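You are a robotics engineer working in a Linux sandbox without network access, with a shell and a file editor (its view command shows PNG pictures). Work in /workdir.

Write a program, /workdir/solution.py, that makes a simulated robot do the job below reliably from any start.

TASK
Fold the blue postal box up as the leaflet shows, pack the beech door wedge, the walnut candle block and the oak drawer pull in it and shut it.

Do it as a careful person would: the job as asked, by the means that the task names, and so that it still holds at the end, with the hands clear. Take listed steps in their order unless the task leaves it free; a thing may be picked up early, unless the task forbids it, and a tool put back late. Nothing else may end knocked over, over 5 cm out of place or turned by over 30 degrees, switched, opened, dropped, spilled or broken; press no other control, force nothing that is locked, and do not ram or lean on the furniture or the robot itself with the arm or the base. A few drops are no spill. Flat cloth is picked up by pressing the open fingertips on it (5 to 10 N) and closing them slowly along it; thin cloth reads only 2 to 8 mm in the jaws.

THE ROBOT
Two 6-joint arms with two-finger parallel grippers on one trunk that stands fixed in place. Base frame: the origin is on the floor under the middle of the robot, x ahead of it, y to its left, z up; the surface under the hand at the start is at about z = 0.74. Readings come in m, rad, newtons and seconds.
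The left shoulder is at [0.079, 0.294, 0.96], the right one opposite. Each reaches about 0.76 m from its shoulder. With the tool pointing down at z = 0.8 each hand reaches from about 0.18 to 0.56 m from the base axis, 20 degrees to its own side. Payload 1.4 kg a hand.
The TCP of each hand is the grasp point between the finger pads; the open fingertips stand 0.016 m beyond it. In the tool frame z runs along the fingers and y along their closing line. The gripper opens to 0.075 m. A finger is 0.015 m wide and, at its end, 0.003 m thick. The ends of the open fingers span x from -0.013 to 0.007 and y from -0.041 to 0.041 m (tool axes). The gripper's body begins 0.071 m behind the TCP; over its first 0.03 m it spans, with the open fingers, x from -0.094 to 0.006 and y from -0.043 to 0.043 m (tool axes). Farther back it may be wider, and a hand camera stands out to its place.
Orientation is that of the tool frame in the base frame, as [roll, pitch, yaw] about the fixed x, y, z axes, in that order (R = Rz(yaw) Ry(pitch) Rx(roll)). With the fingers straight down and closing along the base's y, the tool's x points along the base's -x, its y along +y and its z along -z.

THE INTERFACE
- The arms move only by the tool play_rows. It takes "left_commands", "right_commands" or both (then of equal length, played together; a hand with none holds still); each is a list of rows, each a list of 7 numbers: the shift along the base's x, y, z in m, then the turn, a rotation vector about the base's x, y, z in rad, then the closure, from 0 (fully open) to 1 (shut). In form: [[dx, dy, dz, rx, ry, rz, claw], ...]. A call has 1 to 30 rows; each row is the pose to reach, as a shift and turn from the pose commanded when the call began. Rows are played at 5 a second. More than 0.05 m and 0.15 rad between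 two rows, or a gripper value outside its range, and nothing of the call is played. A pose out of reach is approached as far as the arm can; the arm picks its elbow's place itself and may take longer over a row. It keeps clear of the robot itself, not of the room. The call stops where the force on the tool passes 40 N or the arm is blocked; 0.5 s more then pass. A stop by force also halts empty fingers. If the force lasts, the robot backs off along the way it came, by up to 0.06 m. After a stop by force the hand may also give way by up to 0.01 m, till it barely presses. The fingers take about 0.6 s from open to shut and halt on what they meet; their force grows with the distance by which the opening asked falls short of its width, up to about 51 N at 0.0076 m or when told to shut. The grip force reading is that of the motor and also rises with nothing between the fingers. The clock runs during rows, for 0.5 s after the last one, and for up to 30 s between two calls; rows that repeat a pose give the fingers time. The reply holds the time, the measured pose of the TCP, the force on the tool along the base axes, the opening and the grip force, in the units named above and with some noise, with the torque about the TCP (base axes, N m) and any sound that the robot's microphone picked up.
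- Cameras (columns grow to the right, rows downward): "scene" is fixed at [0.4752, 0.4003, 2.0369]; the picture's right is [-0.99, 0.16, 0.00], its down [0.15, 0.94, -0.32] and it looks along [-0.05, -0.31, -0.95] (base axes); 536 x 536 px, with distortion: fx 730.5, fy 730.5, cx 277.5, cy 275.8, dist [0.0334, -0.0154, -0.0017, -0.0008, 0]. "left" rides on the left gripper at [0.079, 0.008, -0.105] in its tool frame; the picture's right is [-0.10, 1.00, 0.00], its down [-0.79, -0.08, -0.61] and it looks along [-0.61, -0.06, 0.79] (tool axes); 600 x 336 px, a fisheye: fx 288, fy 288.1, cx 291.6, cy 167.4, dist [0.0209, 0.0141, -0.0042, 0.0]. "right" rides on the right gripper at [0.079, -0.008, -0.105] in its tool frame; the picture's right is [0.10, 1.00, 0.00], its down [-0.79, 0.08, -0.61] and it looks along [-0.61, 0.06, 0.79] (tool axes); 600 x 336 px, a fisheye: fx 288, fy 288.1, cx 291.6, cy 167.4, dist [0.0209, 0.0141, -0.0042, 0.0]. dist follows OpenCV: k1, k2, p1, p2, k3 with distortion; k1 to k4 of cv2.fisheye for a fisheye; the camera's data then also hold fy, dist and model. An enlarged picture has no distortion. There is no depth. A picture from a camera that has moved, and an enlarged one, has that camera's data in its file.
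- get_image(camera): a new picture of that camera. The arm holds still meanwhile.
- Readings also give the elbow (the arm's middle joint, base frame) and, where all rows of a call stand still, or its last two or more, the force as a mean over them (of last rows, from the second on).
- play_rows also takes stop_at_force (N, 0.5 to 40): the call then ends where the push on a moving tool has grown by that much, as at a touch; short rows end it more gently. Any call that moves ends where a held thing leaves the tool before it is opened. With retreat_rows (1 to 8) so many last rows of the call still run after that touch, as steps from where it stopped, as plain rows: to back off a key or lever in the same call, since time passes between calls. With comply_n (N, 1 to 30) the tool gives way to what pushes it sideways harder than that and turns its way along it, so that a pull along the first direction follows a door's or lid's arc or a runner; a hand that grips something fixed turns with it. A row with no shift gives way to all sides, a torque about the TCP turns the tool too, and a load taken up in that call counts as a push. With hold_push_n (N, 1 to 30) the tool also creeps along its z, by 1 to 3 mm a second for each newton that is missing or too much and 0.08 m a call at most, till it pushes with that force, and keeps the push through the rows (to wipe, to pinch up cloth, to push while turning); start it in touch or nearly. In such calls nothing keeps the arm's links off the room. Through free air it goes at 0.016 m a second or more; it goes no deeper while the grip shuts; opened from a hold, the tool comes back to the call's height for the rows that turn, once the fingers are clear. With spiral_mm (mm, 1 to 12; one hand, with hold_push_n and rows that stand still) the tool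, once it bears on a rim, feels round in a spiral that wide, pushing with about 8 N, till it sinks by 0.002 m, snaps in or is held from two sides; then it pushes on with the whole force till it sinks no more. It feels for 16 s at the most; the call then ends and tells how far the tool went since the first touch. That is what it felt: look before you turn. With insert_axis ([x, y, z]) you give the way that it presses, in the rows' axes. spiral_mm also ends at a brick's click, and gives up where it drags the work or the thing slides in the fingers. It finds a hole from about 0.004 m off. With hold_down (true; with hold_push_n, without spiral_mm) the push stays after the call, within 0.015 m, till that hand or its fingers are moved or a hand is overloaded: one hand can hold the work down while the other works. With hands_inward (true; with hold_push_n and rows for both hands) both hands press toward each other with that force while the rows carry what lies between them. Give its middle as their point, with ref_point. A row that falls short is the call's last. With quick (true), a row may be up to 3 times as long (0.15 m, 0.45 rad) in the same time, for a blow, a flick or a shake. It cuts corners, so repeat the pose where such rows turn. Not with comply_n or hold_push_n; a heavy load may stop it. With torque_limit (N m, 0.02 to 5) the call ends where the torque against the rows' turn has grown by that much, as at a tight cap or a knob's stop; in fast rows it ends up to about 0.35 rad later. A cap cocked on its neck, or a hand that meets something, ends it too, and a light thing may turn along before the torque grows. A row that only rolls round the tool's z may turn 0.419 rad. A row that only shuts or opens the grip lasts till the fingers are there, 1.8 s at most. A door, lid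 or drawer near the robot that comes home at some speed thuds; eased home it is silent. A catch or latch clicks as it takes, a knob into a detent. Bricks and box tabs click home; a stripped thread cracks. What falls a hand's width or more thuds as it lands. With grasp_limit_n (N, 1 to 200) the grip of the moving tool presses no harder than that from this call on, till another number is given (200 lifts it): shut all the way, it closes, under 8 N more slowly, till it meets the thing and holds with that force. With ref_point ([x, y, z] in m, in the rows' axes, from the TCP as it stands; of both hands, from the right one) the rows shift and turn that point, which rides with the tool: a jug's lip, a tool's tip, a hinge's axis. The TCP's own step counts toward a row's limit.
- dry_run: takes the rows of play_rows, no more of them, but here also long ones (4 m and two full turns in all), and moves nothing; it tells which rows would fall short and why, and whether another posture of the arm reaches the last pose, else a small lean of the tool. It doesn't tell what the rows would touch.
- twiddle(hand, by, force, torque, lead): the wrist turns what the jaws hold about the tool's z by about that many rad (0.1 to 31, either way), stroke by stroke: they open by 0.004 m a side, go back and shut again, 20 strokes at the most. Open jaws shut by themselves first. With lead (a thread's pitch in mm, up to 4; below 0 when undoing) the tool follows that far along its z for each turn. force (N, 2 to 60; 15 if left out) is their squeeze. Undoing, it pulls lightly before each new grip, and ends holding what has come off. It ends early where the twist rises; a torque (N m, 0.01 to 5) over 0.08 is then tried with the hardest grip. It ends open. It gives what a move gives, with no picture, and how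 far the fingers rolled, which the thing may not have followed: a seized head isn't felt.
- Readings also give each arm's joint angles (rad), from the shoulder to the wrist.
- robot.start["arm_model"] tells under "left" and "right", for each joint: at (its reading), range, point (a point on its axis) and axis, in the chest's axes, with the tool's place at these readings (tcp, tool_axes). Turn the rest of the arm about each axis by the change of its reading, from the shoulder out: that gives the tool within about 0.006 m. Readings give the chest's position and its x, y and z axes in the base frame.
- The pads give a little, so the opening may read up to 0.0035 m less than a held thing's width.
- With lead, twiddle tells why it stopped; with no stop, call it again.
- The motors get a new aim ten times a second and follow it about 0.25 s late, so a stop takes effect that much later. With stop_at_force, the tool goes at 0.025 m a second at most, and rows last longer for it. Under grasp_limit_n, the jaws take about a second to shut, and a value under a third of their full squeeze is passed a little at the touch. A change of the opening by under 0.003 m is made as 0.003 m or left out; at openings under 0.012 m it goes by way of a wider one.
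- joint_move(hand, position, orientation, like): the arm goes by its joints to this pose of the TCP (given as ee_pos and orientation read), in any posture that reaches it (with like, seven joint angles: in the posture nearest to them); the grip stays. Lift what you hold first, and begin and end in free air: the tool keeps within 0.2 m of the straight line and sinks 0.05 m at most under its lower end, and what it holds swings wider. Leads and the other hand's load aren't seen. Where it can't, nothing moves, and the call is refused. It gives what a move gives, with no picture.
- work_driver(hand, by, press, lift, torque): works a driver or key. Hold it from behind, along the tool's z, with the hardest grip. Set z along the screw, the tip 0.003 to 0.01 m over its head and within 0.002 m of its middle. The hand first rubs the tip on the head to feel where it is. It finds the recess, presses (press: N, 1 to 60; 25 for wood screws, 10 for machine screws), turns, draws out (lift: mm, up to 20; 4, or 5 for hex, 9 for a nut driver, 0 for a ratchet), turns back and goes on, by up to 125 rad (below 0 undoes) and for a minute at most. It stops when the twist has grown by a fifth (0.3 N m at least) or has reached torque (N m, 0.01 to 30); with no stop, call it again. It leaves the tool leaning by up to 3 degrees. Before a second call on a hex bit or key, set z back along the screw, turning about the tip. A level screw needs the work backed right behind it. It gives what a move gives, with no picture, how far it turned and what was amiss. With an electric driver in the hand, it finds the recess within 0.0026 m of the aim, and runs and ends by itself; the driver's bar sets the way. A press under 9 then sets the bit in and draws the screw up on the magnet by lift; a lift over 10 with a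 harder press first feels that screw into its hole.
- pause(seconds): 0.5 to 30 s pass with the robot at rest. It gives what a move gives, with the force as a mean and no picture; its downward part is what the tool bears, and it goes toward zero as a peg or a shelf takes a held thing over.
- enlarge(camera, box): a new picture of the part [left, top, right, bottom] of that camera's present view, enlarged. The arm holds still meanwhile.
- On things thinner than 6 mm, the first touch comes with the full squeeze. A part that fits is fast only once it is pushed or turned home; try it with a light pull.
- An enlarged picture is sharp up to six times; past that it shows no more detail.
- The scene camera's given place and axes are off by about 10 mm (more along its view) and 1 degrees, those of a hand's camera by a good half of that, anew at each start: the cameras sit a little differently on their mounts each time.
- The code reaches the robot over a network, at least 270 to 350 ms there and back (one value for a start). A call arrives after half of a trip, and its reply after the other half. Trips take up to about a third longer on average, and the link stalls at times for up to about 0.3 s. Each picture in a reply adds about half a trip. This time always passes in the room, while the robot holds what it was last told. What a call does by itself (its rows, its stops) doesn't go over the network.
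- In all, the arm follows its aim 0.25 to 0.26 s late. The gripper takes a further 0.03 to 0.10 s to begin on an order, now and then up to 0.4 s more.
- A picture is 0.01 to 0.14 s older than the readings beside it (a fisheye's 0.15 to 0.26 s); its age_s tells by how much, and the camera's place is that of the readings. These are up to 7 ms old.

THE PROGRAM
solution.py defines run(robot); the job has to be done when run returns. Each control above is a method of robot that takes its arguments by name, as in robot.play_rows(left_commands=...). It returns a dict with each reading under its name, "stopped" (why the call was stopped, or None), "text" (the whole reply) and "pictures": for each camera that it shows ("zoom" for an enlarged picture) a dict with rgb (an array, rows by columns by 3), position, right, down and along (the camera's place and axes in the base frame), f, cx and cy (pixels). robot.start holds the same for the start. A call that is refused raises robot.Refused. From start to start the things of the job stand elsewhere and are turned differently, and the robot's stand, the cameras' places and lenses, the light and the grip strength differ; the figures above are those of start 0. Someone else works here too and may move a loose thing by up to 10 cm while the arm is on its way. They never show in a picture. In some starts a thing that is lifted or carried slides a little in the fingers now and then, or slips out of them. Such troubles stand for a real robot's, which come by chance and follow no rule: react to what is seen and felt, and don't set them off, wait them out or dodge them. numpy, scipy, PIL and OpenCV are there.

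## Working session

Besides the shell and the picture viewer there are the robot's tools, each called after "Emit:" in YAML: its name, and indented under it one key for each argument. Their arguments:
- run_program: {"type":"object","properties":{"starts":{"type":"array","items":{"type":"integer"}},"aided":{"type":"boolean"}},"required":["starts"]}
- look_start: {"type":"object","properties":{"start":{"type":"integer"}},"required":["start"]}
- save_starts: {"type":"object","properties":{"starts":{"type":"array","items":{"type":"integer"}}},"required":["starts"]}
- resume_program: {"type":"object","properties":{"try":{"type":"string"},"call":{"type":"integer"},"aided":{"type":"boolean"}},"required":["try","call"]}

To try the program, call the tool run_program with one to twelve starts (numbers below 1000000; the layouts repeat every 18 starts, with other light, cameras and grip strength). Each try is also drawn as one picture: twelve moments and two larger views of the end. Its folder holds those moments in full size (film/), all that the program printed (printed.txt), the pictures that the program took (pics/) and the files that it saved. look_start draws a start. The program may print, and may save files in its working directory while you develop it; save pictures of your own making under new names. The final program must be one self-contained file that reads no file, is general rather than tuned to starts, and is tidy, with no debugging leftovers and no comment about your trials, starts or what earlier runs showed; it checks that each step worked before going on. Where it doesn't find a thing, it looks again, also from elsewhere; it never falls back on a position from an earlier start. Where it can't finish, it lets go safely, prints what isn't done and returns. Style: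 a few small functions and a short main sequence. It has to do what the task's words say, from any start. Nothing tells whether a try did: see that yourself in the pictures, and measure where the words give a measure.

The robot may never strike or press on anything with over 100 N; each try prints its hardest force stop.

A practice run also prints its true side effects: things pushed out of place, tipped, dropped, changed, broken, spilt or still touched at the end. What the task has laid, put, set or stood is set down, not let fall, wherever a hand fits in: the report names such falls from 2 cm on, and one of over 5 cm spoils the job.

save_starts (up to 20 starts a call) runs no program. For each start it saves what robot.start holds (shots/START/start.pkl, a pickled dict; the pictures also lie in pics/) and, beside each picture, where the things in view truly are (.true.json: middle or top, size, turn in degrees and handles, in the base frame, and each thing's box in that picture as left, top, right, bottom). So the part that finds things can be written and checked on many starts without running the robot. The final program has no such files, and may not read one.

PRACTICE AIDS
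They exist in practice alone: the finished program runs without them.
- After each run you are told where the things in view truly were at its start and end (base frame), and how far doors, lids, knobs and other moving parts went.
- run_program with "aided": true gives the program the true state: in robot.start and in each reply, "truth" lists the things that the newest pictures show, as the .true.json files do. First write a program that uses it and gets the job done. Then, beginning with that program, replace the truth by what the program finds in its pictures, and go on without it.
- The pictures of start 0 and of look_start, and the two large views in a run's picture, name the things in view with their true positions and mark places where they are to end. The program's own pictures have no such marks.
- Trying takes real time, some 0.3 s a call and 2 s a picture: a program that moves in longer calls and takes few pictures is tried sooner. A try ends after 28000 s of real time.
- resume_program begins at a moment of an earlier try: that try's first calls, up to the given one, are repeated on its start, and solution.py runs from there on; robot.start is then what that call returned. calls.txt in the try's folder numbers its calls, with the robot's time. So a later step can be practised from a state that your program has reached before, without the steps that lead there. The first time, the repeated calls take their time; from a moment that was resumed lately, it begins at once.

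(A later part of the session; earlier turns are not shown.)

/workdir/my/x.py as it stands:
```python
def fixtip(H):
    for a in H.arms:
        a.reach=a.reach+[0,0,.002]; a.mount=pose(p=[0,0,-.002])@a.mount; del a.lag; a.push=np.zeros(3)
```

```bash
cd /workdir && cat my/e8.py && cat b.sh && cat my/l.sh
```

```text
def main(robot):
    B=bench('/workdir/runs/022_start6/ck_held.pkl',robot); H=B.hands; name='side-'
    arm=H.right; fr=B.box.crease(name); along=-.04; yaw=-np.pi/2; r=depth(name); w=.04; W=(B.box.T@fr)[:3,:3]
    R=leaning(yaw,0,rad(5)); low=(corner_drop(R)-CARD/2)*Z; off=np.zeros(3)
    def go(tag,pts,push,speed,rest=1,servo=0):
        s=stroke(fr,R,np.array(pts)+off*(servo>0),w,push,speed,X); H.line(arm,B.box.T@s.poses,s.speed,s.widths,s.pushes@B.box.T[:3,:3].T,rest=rest)
        T=inv(B.box.T@fr)@arm.tip(); pad=T[:3,3]+T[:3,1]*np.sign(T[0,1])*w/2
        if tag: log(tag,np.round(pad[::2]*1e3,1),'err',np.round((pad-pts[-1])[::2]*1e3,1),_DEV['truth'][name]['now'],'F',(arm.force@W)[::2],'off',np.round(off[::2]*1e3),_DEV['truth'][name]['pivot'])
        off[:]+=servo*(pts[-1]-pad)
    land,edge=np.array([[r+.007,along,0],[r,along,0]])+low
    def under(a):
        a=rad(np.atleast_1d(a)); k=np.interp(a,rad([60,90]),[0,1])[:,None]
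        return (1-k)*(arc(r,a,along)+arc(CARD/2,a-np.pi/2)-np.outer(np.interp(a,rad([0,10,60]),[0,.006,.009]),Z))+k*(arc(r-.009,a,along)+arc(CARD/2,a-np.pi/2))
    def force(a,t=5.5):
        a=rad(np.atleast_1d(a)); return arc(-np.interp(a,rad([10,30,55,75]),[6.5,5,2,0]),a)+arc(t,a+np.pi/2)
    f=10
    H.line(H.left,[H.left.tip(H.left.goal)],push=W@[4,0,-18],rest=2)
    go('land',[land+.015*Z,land+.005*Z,land,land],[0*Z,0*Z,-2*Z,-2.5*Z],.05)
    go('edge',[edge]*3,[[-3,0,-1],[-5,0,-1],[-f,0,-1]],.02,1)
    up=rad([2,10,25,42]); go('up',arc(r-.004,up,along)+low,arc(-f,up*.7)+arc(np.array([1.5,4,5,5]),up*.7+np.pi/2),.04)
    go('down',[land+.02*Z,land+.003*Z,land+.001*Z],0*Z,.06)
    go('in',[edge+.001*Z]*2,[[-2,0,0],[-6,0,0]],.03)
    def bend(A,hold=0,tag=''):
        off[:]=0
        for k,a in enumerate(A): go('%d'%a,under(a),force(a,5.5 if k or a<30 else 2),.05,1,.6)
        if hold: H.take(H.robot.pause(seconds=hold)); go('held',under(a),force(a),.05,1,.6)
        go('',under(np.linspace(a-10,30,5)),0*Z,.07); go('rest',[land+.015*Z],0*Z,.07); sync(B)
    bend([20,35,50,70,90])
    keep('w90',B)
    bend([45,60,75,90])
    bend([45,60,75,90],25)
    bend([50,70,90,110,130,150,165])
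    keep('w165',B)
#!/bin/bash
cd /workdir; cat my/x.py my/$1.py > my/tmp.py; ./build.sh my/tmp.py && if [ -n "$2" ]; then python3 my/mock.py $2; fi
#!/bin/bash
d=$(ls -d /workdir/runs/* | sort | tail -1); echo $d; grep -v "^$" $d/log.txt | sed -e 's/np.float64//g; s/  */ /g; s/\[ /[/g' | cut -c1-${2:-220} | tail -${1:-40}
```

Emit:
resume_program:
  try: "022_start6"
  call: 58
  aided: true

```text
start 6: the program ran to its end; ended at 222 s after 36 calls; force stops 0; side effects: post box is still touched; post box left side is still touched; picture: runs/030_start6/film.png
truly, at the start (base frame, m): blue postal box middle [0.357, -0.019, 0.741], turned 153.0 degrees; beech door wedge middle [0.608, 0.043, 0.754], turned 100.0 degrees; blue postal box inside top [0.356, -0.02, 0.743], turned 153.0 degrees; walnut candle block middle [0.675, -0.045, 0.754], turned 155.0 degrees; oak drawer pull middle [0.562, 0.226, 0.754], turned 47.0 degrees; blue postal box right front ear middle [0.305, 0.128, 0.741], turned to -0.0 degrees (shut 90.0, open 0.0); blue postal box front wall middle [0.405, 0.077, 0.741], turned to -0.0 degrees (shut 90.0, open 0.0); blue postal box wall top middle [0.418, 0.103, 0.741], turned to -0.0 degrees (shut 90.0, open 0.0); blue postal box right side middle [0.256, 0.032, 0.741], turned to 0.0 degrees (shut 90.0, open 0.0); blue postal box inner wall middle [0.431, 0.128, 0.741], turned to -0.0 degrees (shut 90.0, open 0.0); blue postal box back wall middle [0.308, -0.115, 0.741], turned to -0.0 degrees (shut 90.0, open 0.0); blue postal box lid middle [0.262, -0.206, 0.741], turned to 0.0 degrees (shut 90.0, open 0.0); blue postal box left back ear middle [0.409, -0.165, 0.741], turned to 0.0 degrees (shut 90.0, open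 0.0); blue postal box left lid wing middle [0.352, -0.254, 0.741], turned to 0.0 degrees (shut 90.0, open 0.0); blue postal box right back ear middle [0.209, -0.064, 0.741], turned to 0.0 degrees (shut 90.0, open 0.0); blue postal box right lid wing middle [0.17, -0.163, 0.741], turned to 0.0 degrees (shut 90.0, open 0.0)
truly, at the end (base frame, m): blue postal box middle [0.353, -0.016, 0.741], turned 153.0 degrees; beech door wedge middle [0.608, 0.043, 0.754], turned 100.0 degrees; blue postal box inside top [0.352, -0.017, 0.743], turned 153.0 degrees; walnut candle block middle [0.675, -0.045, 0.754], turned 155.0 degrees; oak drawer pull middle [0.562, 0.226, 0.754], turned 47.0 degrees; blue postal box left side middle [0.444, -0.061, 0.762], turned to 53.3 degrees (shut 90.0, open 0.0); blue postal box left back ear middle [0.397, -0.157, 0.761], turned to -1.7 degrees (shut 90.0, open 0.0); blue postal box back wall middle [0.305, -0.111, 0.741], turned to 0.1 degrees (shut 90.0, open 0.0); blue postal box right side middle [0.253, 0.035, 0.742], turned to 0.1 degrees (shut 90.0, open 0.0); blue postal box right back ear middle [0.205, -0.061, 0.742], turned to 0.2 degrees (shut 90.0, open 0.0); blue postal box left front ear middle [0.493, 0.034, 0.761], turned to -1.7 degrees (shut 90.0, open 0.0); blue postal box lid middle [0.259, -0.202, 0.742], turned to -0.1 degrees (shut 90.0, open 0.0); blue postal box front wall middle [0.401, 0.08, 0.742], turned to 0.1 degrees (shut 90.0, open 0.0); blue postal box right lid wing middle [0.167, -0.16, 0.742], turned to 0.0 degrees (shut 90.0, open 0.0); blue postal box right front ear middle [0.301, 0.131, 0.742], turned to -0.0 degrees (shut 90.0, open 0.0); blue postal box left lid wing middle [0.348, -0.251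, 0.742], turned to 0.0 degrees (shut 90.0, open 0.0)
truly, parts that move: blue postal box right front ear turns from 90 (shut) to 0 (open) degrees: -0 at the start, -0 to -0 on the way, -0 at the end; blue postal box front wall turns from 90 (shut) to 0 (open) degrees: -0 at the start, -0 to 0.4 on the way, 0.1 at the end; blue postal box wall top turns from 90 (shut) to 0 (open) degrees: -0 at the start, -0 to -0 on the way, -0 at the end; blue postal box right side turns from 90 (shut) to 0 (open) degrees: 0 at the start, 0 to 0.1 on the way, 0.1 at the end; blue postal box inner wall turns from 90 (shut) to 0 (open) degrees: -0 at the start, -0 to -0 on the way, -0 at the end; blue postal box back wall turns from 90 (shut) to 0 (open) degrees: -0 at the start, -0 to 0.1 on the way, 0.1 at the end; blue postal box lid turns from 90 (shut) to 0 (open) degrees: 0 at the start, -0.1 to 0 on the way, -0.1 at the end; blue postal box left back ear turns from 90 (shut) to 0 (open) degrees: 0 at the start, -12.9 to 0 on the way, -1.7 at the end
```

```bash
cd /workdir && my/l.sh 50 200
```

```text
/workdir/runs/030_start6
[60 138s] land [56.5 -0.5] err [-1.4 1. ] 0.000 F [2.66 7.5 ] off [0. 0.] [0.435, -0.057, 0.741]
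[61 140s] edge [46. 0.3] err [-4.9 1.8] -0.000 F [11.609 -2. ] off [0. 0.] [0.435, -0.057, 0.742]
[62 142s] up [-23.2 29.6] err [-58. -0.3] 9.700 F [3.294 -0.5 ] off [0. 0.] [0.431, -0.056, 0.741]
[63 144s] down [57.4 1.8] err [-0.5 2.3] 8.200 F [0.126 3.9 ] off [0. 0.] [0.431, -0.056, 0.741]
[64 146s] in [42.7 0.2] err [-8.2 0.7] 7.800 F [10.338 -1.8 ] off [0. 0.] [0.431, -0.056, 0.741]
[65 148s] 20 [39.2 12.7] err [-9.1 3.3] 22.000 F [8.255 -4.4 ] off [0. 0.] [0.431, -0.056, 0.742]
[66 149s] 35 [36.4 18.9] err [-6.1 -1.6] 29.100 F [4.341 -5.3 ] off [5. -2.] [0.43, -0.056, 0.742]
[67 151s] 50 [33.8 24.3] err [-0.1 -5.3] 35.500 F [10.386 -5. ] off [9. -1.] [0.43, -0.055, 0.742]
[68 152s] 70 [17. 39.9] err [-0.8 1.4] 62.500 F [10.117 -3.3 ] off [9. 2.] [0.43, -0.055, 0.742]
[69 154s] 90 [2.5 44. ] err [1. 2.1] 80.000 F [9.585 -1.2 ] off [10. 1.] [0.43, -0.055, 0.741]
[71 158s] rest [58.1 14.8] err [0.2 1.3] 33.900 F [-8.326 1.9 ] off [9. 0.] [0.43, -0.055, 0.741]
[71 158s] CHECKPOINT w90 call 71
[72 160s] 45 [27.9 24.8] err [-9.2 -2. ] 53.400 F [8.155 -1.9 ] off [0. 0.] [0.43, -0.055, 0.741]
[73 161s] 60 [12.1 33.6] err [-14.7 -0.8] 73.000 F [3.58 -5.6 ] off [6. 1.] [0.43, -0.055, 0.742]
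[74 163s] 75 [7.8 36.9] err [-5.7 -3. ] 77.700 F [2.959 -4.8 ] off [14. 2.] [0.43, -0.055, 0.742]
[75 164s] 90 [1.2 38.9] err [-0.3 -3. ] 86.800 F [9.985 -3.8 ] off [18. 3.] [0.43, -0.055, 0.742]
[77 168s] rest [57.7 14.1] err [-0.2 0.6] 39.400 F [-7.523 0.7 ] off [18. 5.] [0.43, -0.055, 0.741]
[78 170s] 45 [26.5 23.9] err [-10.6 -2.9] 55.600 F [7.656 -1.7 ] off [0. 0.] [0.43, -0.055, 0.741]
[79 172s] 60 [8.8 32.2] err [-18. -2.2] 76.000 F [1.876 -5.3 ] off [6. 2.] [0.43, -0.055, 0.742]
[80 173s] 75 [8.4 38.3] err [-5. -1.7] 77.900 F [3.667 -5.5 ] off [17. 3.] [0.43, -0.055, 0.742]
[81 175s] 90 [2.7 39.8] err [1.2 -2.1] 84.700 F [10.118 -4. ] off [20. 4.] [0.43, -0.055, 0.742]
[83 202s] held [0.4 42.7] err [-1.1 0.8] 88.200 F [3.049 -4.7 ] off [19. 5.] [0.43, -0.055, 0.742]
[85 205s] rest [56.2 14.3] err [-1.7 0.8] 42.800 F [-7.166 1.7 ] off [20. 5.] [0.43, -0.054, 0.741]
[86 207s] 50 [22. 26.4] err [-11.9 -3.3] 60.800 F [7.963 -1.5 ] off [0. 0.] [0.43, -0.054, 0.741]
[87 209s] 70 [4.5 35.3] err [-13.3 -3.2] 82.000 F [8.098 -4. ] off [7. 2.] [0.43, -0.054, 0.742]
[88 210s] 90 [-1.2 38.2] err [-2.7 -3.7] 90.400 F [8.951 -4.1 ] off [15. 4.] [0.43, -0.054, 0.742]
[89 212s] 110 [-9.5 37.7] err [3.4 -2.2] 103.100 F [9.223 -2.7 ] off [17. 6.] [0.43, -0.054, 0.742]
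[90 214s] 130 [-19. 33.6] err [6.8 0.5] 119.100 F [8.334 -1. ] off [15. 7.] [0.43, -0.054, 0.741]
[91 216s] 150 [-26.6 27.5] err [9. 5.2] 134.700 F [7.081 2. ] off [11. 7.] [0.43, -0.054, 0.741]
[92 217s] 165 [-29.6 22.7] err [10.4 10.4] 141.400 F [5.04 13.4 ] off [5. 4.] [0.43, -0.054, 0.741]
[94 222s] rest [53. 15.2] err [-4.9 1.7] 53.300 F [-8.464 2.5 ] off [-1. -2.] [0.43, -0.054, 0.741]
[94 222s] CHECKPOINT w165 call 94
```

View /workdir/runs/030_start6/film.png

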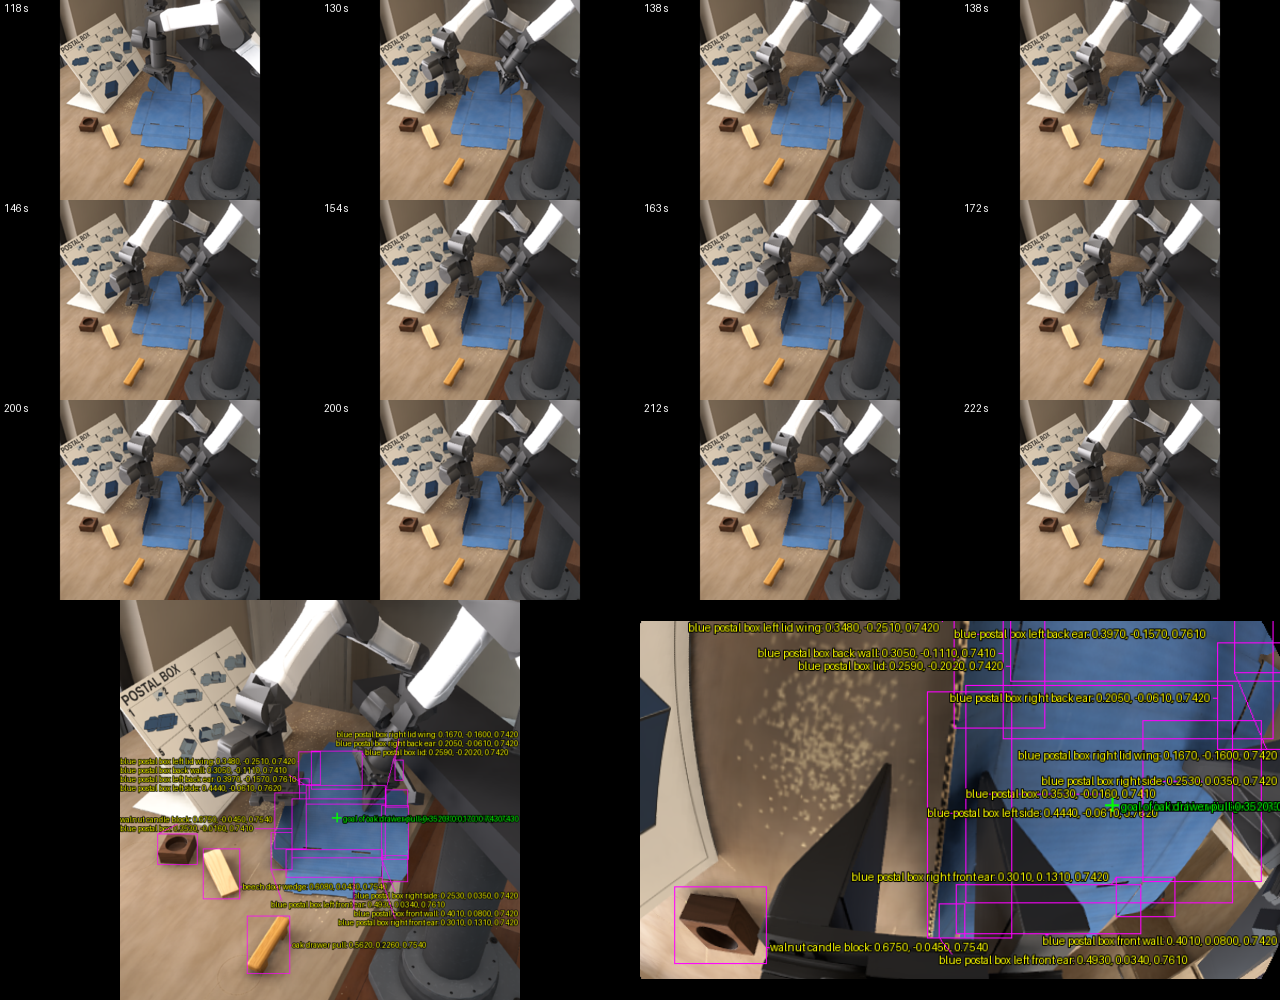

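```bash
cd /workdir && cat src/a_base.py src/b_arm.py src/d_box.py
```

```text
from collections import namedtuple

import cv2
import numpy as np
from scipy.ndimage import map_coordinates
from scipy.optimize import least_squares
from scipy.spatial.transform import Rotation

TABLE = 0.74
CARD = 0.003
TIP = 0.018                      # where the fingertips touch, beyond the TCP
JAW = 0.075
X, Y, Z = np.eye(3)
rad = np.radians


class Failed(Exception):
    """A step of the job can't be done."""


# ---------------------------------------------------------------- poses

def turn(vector):
    return Rotation.from_rotvec(vector).as_matrix()


def turn_of(R):
    return Rotation.from_matrix(R).as_rotvec()


def about(axis, angle):
    """Rotations about the x, y or z axis (0, 1, 2) by an array of angles."""
    i, j = (axis + 1) % 3, (axis + 2) % 3
    R = np.zeros(np.shape(angle) + (3, 3))
    R[..., axis, axis] = 1
    R[..., i, i] = R[..., j, j] = np.cos(angle)
    R[..., j, i] = np.sin(angle)
    R[..., i, j] = -R[..., j, i]
    return R


def pose(R=np.eye(3), p=np.zeros(3)):
    R, p = np.asarray(R, float), np.asarray(p, float)
    T = np.zeros(np.broadcast_shapes(R.shape[:-2], p.shape[:-1]) + (4, 4))
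    T[..., :3, :3], T[..., :3, 3], T[..., 3, 3] = R, p, 1
    return T


def small_pose(x):
    return pose(turn(x[3:6]), x[:3])


def flat_pose(x, y, yaw):
    return pose(about(2, yaw), [x, y, TABLE])


def raised(T, height):
    return pose(p=height * Z) @ T


def apply(T, points):
    return np.asarray(points) @ np.swapaxes(T[..., :3, :3], -1, -2) + (T[..., None, :3, 3] if T.ndim > 2 else T[:3, 3])


def unit(v):
    return v / np.linalg.norm(v, axis=-1, keepdims=True)


def heading(angle):
    return np.stack([np.cos(angle), np.sin(angle), 0 * angle], -1)


def azimuth(v):
    return np.arctan2(v[..., 1], v[..., 0])


def wrap(angle):
    return (angle + np.pi) % (2 * np.pi) - np.pi


def upright(yaw):
    """Fingers down, with the camera's side of the hand toward the heading yaw."""
    return about(2, yaw) @ np.diag([1.0, -1.0, -1.0])


def leaning(yaw, toward, lean):
    """As upright, with the hand's top leant toward a heading."""
    return about(2, toward) @ about(1, lean) @ upright(yaw - toward)


inv = np.linalg.inv


# ---------------------------------------------------------------- arms

JOINTS = [0, 1, 3, 4, 5, 6]
# Spread of an arm's unknowns: joint zeros, foot pose, camera pose, play and sag.
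ARM_SPREAD = np.array([[.02, .03, .03, .04, .04, .04], [.007] * 3 + [.012] * 3,
                       [.005, .005, .01] + [.008] * 3, [.002] * 6, [1e-6, .01, .01, .01, .01, 1e-6]])
PLAY = -0.002
# In rad: each joint's friction, its growth with the load (N m), and the sag with that load.
FRICTION = np.array([[8.2, 8, 6, 11.5, 12, 12.7], [0, 2.1, 2.3, 4, 13, 0], [0, -0.4, -0.6, 0, 0, 0]]) / 1e3
STIFFNESS = np.array([80.0, 80, 80, 10, 10, 10])    # of the joints, N m / rad


class Arm:
    """One arm: its kinematics, their measured errors, and the friction of its joints."""

    def __init__(self, start, side):
        model = start["arm_model"][side]
        point, axes = np.array(model["point"])[JOINTS], np.array(model["tool_axes"])
        self.side, self.sign = side, np.sign(model["axis"][0][2])
        self.range = np.array(model["range"])[JOINTS]
        self.q = np.array(model["at"])[JOINTS]
        self.foot = np.r_[point[0, :2], point[1, 2]] + start["chest position"]
        wrist = point[5] + axes[2] * (axes[2] @ (point[4] - point[5]))
        self.links = np.linalg.norm([np.r_[(point[1] - point[0])[:2], 0], point[2] - point[1],
                                     point[3] - point[2], wrist - point[3]], axis=1)
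        self.crook = self.q[1] + self.q[2] - np.arccos(unit(point[3] - point[2])[2])
        self.reach = axes @ (model["tcp"] - wrist) + TIP * Z
        seen = camera_pose(start["pictures"][side])
        self.mount = inv(self.read(self.q)) @ seen
        self.error = np.zeros((5, 6))
        self.aim, self.goal = self.q.copy(), self.q.copy()
        self.way = np.zeros(6)
        self.claw, self.width, self.force, self.push = 0.0, JAW, np.zeros(3), np.zeros(3)

    def skeleton(self, q):
        """Shoulder, elbow, forearm's end and wrist, and the tool's axes, for joint angles q."""
        swing = about(2, self.sign * q[..., 0])
        pitch = np.cumsum(q[..., 1:4], -1)
        angles = np.concatenate([np.full_like(q[..., :1], np.pi / 2), pitch - [0, self.crook, 0]], -1)
        bones = np.stack([np.sin(angles), 0 * angles, np.cos(angles)], -1) * self.links[:, None]
        R = (swing @ about(1, pitch[..., 2]) @ about(0, self.sign * (q[..., 4] - np.pi / 2))
             @ about(2, self.sign * q[..., 5]))
        return np.cumsum(bones, -2) @ np.swapaxes(swing, -1, -2) + self.foot, R

    def read(self, q):
        """The fingertips' pose as the motors have it."""
        points, R = self.skeleton(q)
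        return pose(R, points[..., 3, :] + R @ self.reach)

    def bend(self, q, way, error):
        """How far the joints truly stand from their readings."""
        pitch = np.cumsum(q[..., 1:4], -1) - [0, self.crook, 0]
        lever = np.sin(pitch)
        load = np.stack([0 * q[..., 0], lever[..., 0] + lever[..., 1], lever[..., 1], lever[..., 2],
                         (q[..., 4] - np.pi / 2) * np.cos(pitch[..., 2]), 0 * q[..., 0]], -1)
        return error[0] + (error[3] + PLAY) * way + error[4] * load

    def footing(self, error):
        return pose(p=self.foot) @ small_pose(error[1]) @ pose(p=-self.foot)

    def tip(self, q=None, way=None, error=None):
        """The fingertips' true pose."""
        q, way = (self.q, self.way) if q is None else (q, 0 if way is None else way)
        error = self.error if error is None else error
        return self.footing(error) @ self.read(q + self.bend(q, way, error))

    def camera(self):
        return self.tip() @ self.mount @ small_pose(self.error[2])

    def solve(self, T):
        """Joint readings for true fingertip poses, and how far inside their ranges they stay."""
        T = inv(self.footing(self.error)) @ T
        wrist = T[..., :3, 3] - T[..., :3, :3] @ self.reach - self.foot
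        swing = azimuth(wrist)
        M = about(2, -swing) @ T[..., :3, :3]
        pitch = np.arctan2(M[..., 0, 2], M[..., 2, 2]) % (2 * np.pi)
        out, upper, fore, last = self.links
        r = np.hypot(wrist[..., 0], wrist[..., 1]) - out - last * np.sin(pitch)
        h = wrist[..., 2] - last * np.cos(pitch)
        cosine = (r * r + h * h - upper ** 2 - fore ** 2) / (2 * upper * fore)
        elbow = np.arccos(np.clip(cosine, -1, 1))
        shoulder = np.arctan2(r, h) - np.arctan2(fore * np.sin(elbow), upper + fore * np.cos(elbow))
        q = np.stack([self.sign * swing, shoulder, elbow + self.crook, pitch - shoulder - elbow - self.crook,
                      np.pi / 2 - self.sign * np.arcsin(np.clip(M[..., 1, 2], -1, 1)),
                      self.sign * np.arctan2(M[..., 1, 0], M[..., 1, 1])], -1)
        q = q - self.bend(q - self.error[0], 0, self.error)
        return q, self.margin(q) - 5 * np.maximum(cosine - 1, 0)

    def margin(self, q):
        """How far joint angles stay inside their ranges, and from a stretched elbow."""
        inside = np.minimum(q - self.range[:, 0], self.range[:, 1] - q).min(-1)
        return np.minimum(inside, q[..., 2] - self.crook - 0.3)

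    def levers(self, q):
        """How the fingertips move with each joint."""
        nudged = self.read(q[..., None, :] + 1e-5 * np.eye(6))
        return (nudged[..., :3, 3] - self.read(q)[..., None, :3, 3]) / 1e-5

    def strain(self, q, push):
        """How far the aims must lie beyond the joints for the fingertips to push with a force."""
        return (self.levers(q) * np.asarray(push)[..., None, :]).sum(-1) / STIFFNESS

    def lag(self, q, way):
        """How far the joints stay behind their aims: their friction grows with the weight they bear."""
        points, R = self.skeleton(q)
        out = heading(self.sign * q[0])
        shoulder, elbow, fore, wrist = points @ out
        hand = wrist + 0.07 * R[:, 2] @ out
        forearm = 9.8 * (hand - elbow) + 7.8 * (fore - elbow)
        load = np.array([0, forearm + 29.4 * (elbow - shoulder), forearm, 9.8 * (hand - fore),
                         0.7 * R[:, 2] @ np.cross(Z, out), 0])
        return way * (FRICTION[0] + FRICTION[1] * np.abs(load)) + FRICTION[2] * load

    def aims(self, path):
        """Motor aims that make the joints follow a path in spite of their friction."""
        at, aims = self.goal, []
        for q in path:
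            moved = np.abs(q - at) > 0.0015
            self.way = np.where(moved, np.sign(q - at), self.way)
            at = np.where(moved, q, at)
            aims.append(q + self.lag(q, self.way) - (self.error[3] + PLAY) * self.way)
        return np.array(aims)

    def nudged(self, q):
        """Aims for a small correction of an arm that stands free."""
        short = q - (self.error[3] + PLAY) * self.way - self.q
        way = np.where(np.abs(short) > 0.0025, np.sign(short), 0)
        back = self.q + 0.5 * short + 0.9 * self.lag(q, way)
        aim = np.where(way == 0, self.aim, np.where(way == self.way, self.aim + 0.9 * short, back))
        self.way = np.where(way == 0, self.way, way)
        return aim

    def rows(self, aims, claws):
        tcp = self.read(np.vstack([self.aim, aims])) @ pose(p=-TIP * Z)
        turns = turn_of(tcp[1:, :3, :3] @ tcp[0, :3, :3].T)
        return np.c_[tcp[1:, :3, 3] - tcp[0, :3, 3], turns, claws].tolist()

    def rest(self):
        """After a stop the motors aim at where the joints are."""
        self.aim, self.goal, self.push = self.q.copy(), self.q.copy(), np.zeros(3)

    def take(self, reply):
        if self.side + "_joint angles" in reply:
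            self.q = np.array(reply[self.side + "_joint angles"])[JOINTS]
            self.width = reply[self.side + "_grip_width"]
            self.force = np.array(reply[self.side + "_force"])


# ---------------------------------------------------------------- the box

def mirrored(half):
    return half + [(-u, v) for u, v in half[::-1]]


def box_panels():
    """Name: (parent, a point of the crease, outward direction, outline), flat, from the floor's middle.

    u runs across the blank and v toward the lid; the figures are in mm."""
    panels = {
        "floor": (None, (0, 0), (0, 1), mirrored([(86.5, -81.5), (86.5, 81.5)])),
        "front": ("floor", (0, -81.5), (0, -1), mirrored([(88, -132.3), (88, -81.5)])),
        "rim": ("front", (0, -132.3), (0, -1), mirrored([(84, -139.2), (84, -132.3)])),
        "inner": ("rim", (0, -139.2), (0, -1), mirrored([(80.9, -188.3), (83.7, -139.2)])),
        "back": ("floor", (0, 81.5), (0, 1), mirrored([(86.4, 81.5), (86.4, 132.5)])),
        "lid": ("back", (0, 132.5), (0, 1), mirrored([(82.5, 132.5), (82.5, 285.3)])),
        "flap": ("lid", (0, 285.3), (0, 1), mirrored([(77, 285.3), (65.5, 327.5)]))}
    ear = [(89.8, 78.5), (135.6, 78.5), (135.6, 118), (125.9, 137.3), (89.8, 137.3)]
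    wing = [(82, 138.4), (89.5, 139.7), (98.5, 145.6), (106.5, 154), (116, 168.6), (124.6, 185.6),
            (124.6, 261.7), (82, 278)]
    for s, tag in ((1, "+"), (-1, "-")):
        wall = [(86.5, -78.5), (137.4, -78.5), (137.4, 78.5), (86.5, 78.5)]
        panels["side" + tag] = ("floor", (86.5 * s, 0), (s, 0), [(u * s, v) for u, v in wall][::s])
        panels["wing" + tag] = ("lid", (82 * s, 0), (s, 0), [(u * s, v) for u, v in wing][::s])
        for e, end in ((1, "back ear"), (-1, "front ear")):
            panels[end + tag] = ("side" + tag, (0, 78.5 * e), (0, e), [(u * s, v * e) for u, v in ear][::s * e])
    return {name: (parent, np.r_[np.array(at) / 1e3, CARD / 2], np.r_[out, 0.0], np.array(outline) / 1e3)
            for name, (parent, at, out, outline) in panels.items()}


PANELS = box_panels()


class Box:
    """Where the box stands and how far each crease is folded."""

    def __init__(self, T, angles=None):
        self.T, self.angles = T, dict.fromkeys(PANELS, 0.0) | (angles or {})

    def frame(self, name):
        """Takes points of the flat blank's panel to where they are now."""
        parent, at, out, _ = PANELS[name]
        if parent is None:
            return self.T
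        R = turn(np.cross(out, Z) * self.angles[name])
        return self.frame(parent) @ pose(R, at - R @ at)

    def folded(self, angles):
        return Box(self.T, self.angles | angles)

    def crease(self, name):
        """The frame of a panel's crease in that of the box: x leads on into the unfolded panel, z to the inside."""
        parent, at, out, _ = PANELS[name]
        return inv(self.T) @ self.frame(parent) @ pose(np.c_[out, np.cross(Z, out), Z], at)

    def blocks(self, names=PANELS):
        """Blocks round those of these panels that don't lie on the table."""
        blocks = [(self.frame(n), np.r_[PANELS[n][3].min(0), 0], np.r_[PANELS[n][3].max(0), CARD]) for n in names]
        return [(T, low, high) for T, low, high in blocks if T[2, 2] < 0.99 or T[2, 3] > TABLE + 0.01]


def depth(name):
    """How far a panel reaches from its crease."""
    _, at, out, outline = PANELS[name]
    return ((outline - at[:2]) @ out[:2]).max()


def family(name):
    """A panel and all that hang on it."""
    return [name] + [n for child, panel in PANELS.items() if panel[0] == name for n in family(child)]


def rim_points(step=0.004):
    """Points on the flat blank's outer edge and the outward direction at each."""
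    points, normals = [], []
    for *_, outline in PANELS.values():
        for a, b in zip(outline, np.roll(outline, -1, 0)):
            n = int((np.linalg.norm(b - a) - 0.004) / step)
            along = unit(b - a)
            out = np.array([along[1], -along[0]])
            for p in (a + b) / 2 + np.outer(np.arange(n) - (n - 1) / 2, along * step):
                tab = p[1] < -0.188 and 0.028 < abs(p[0]) < 0.067
                if not tab and not on_blank(p + 0.006 * out):
                    points.append(np.r_[p, CARD])
                    normals.append(np.r_[out, 0])
    return np.array(points), np.array(normals)


def on_blank(p):
    return any(cv2.pointPolygonTest(np.float32(panel[3]), tuple(p), False) >= 0 for panel in PANELS.values())


RIM, RIM_OUT = rim_points()
```

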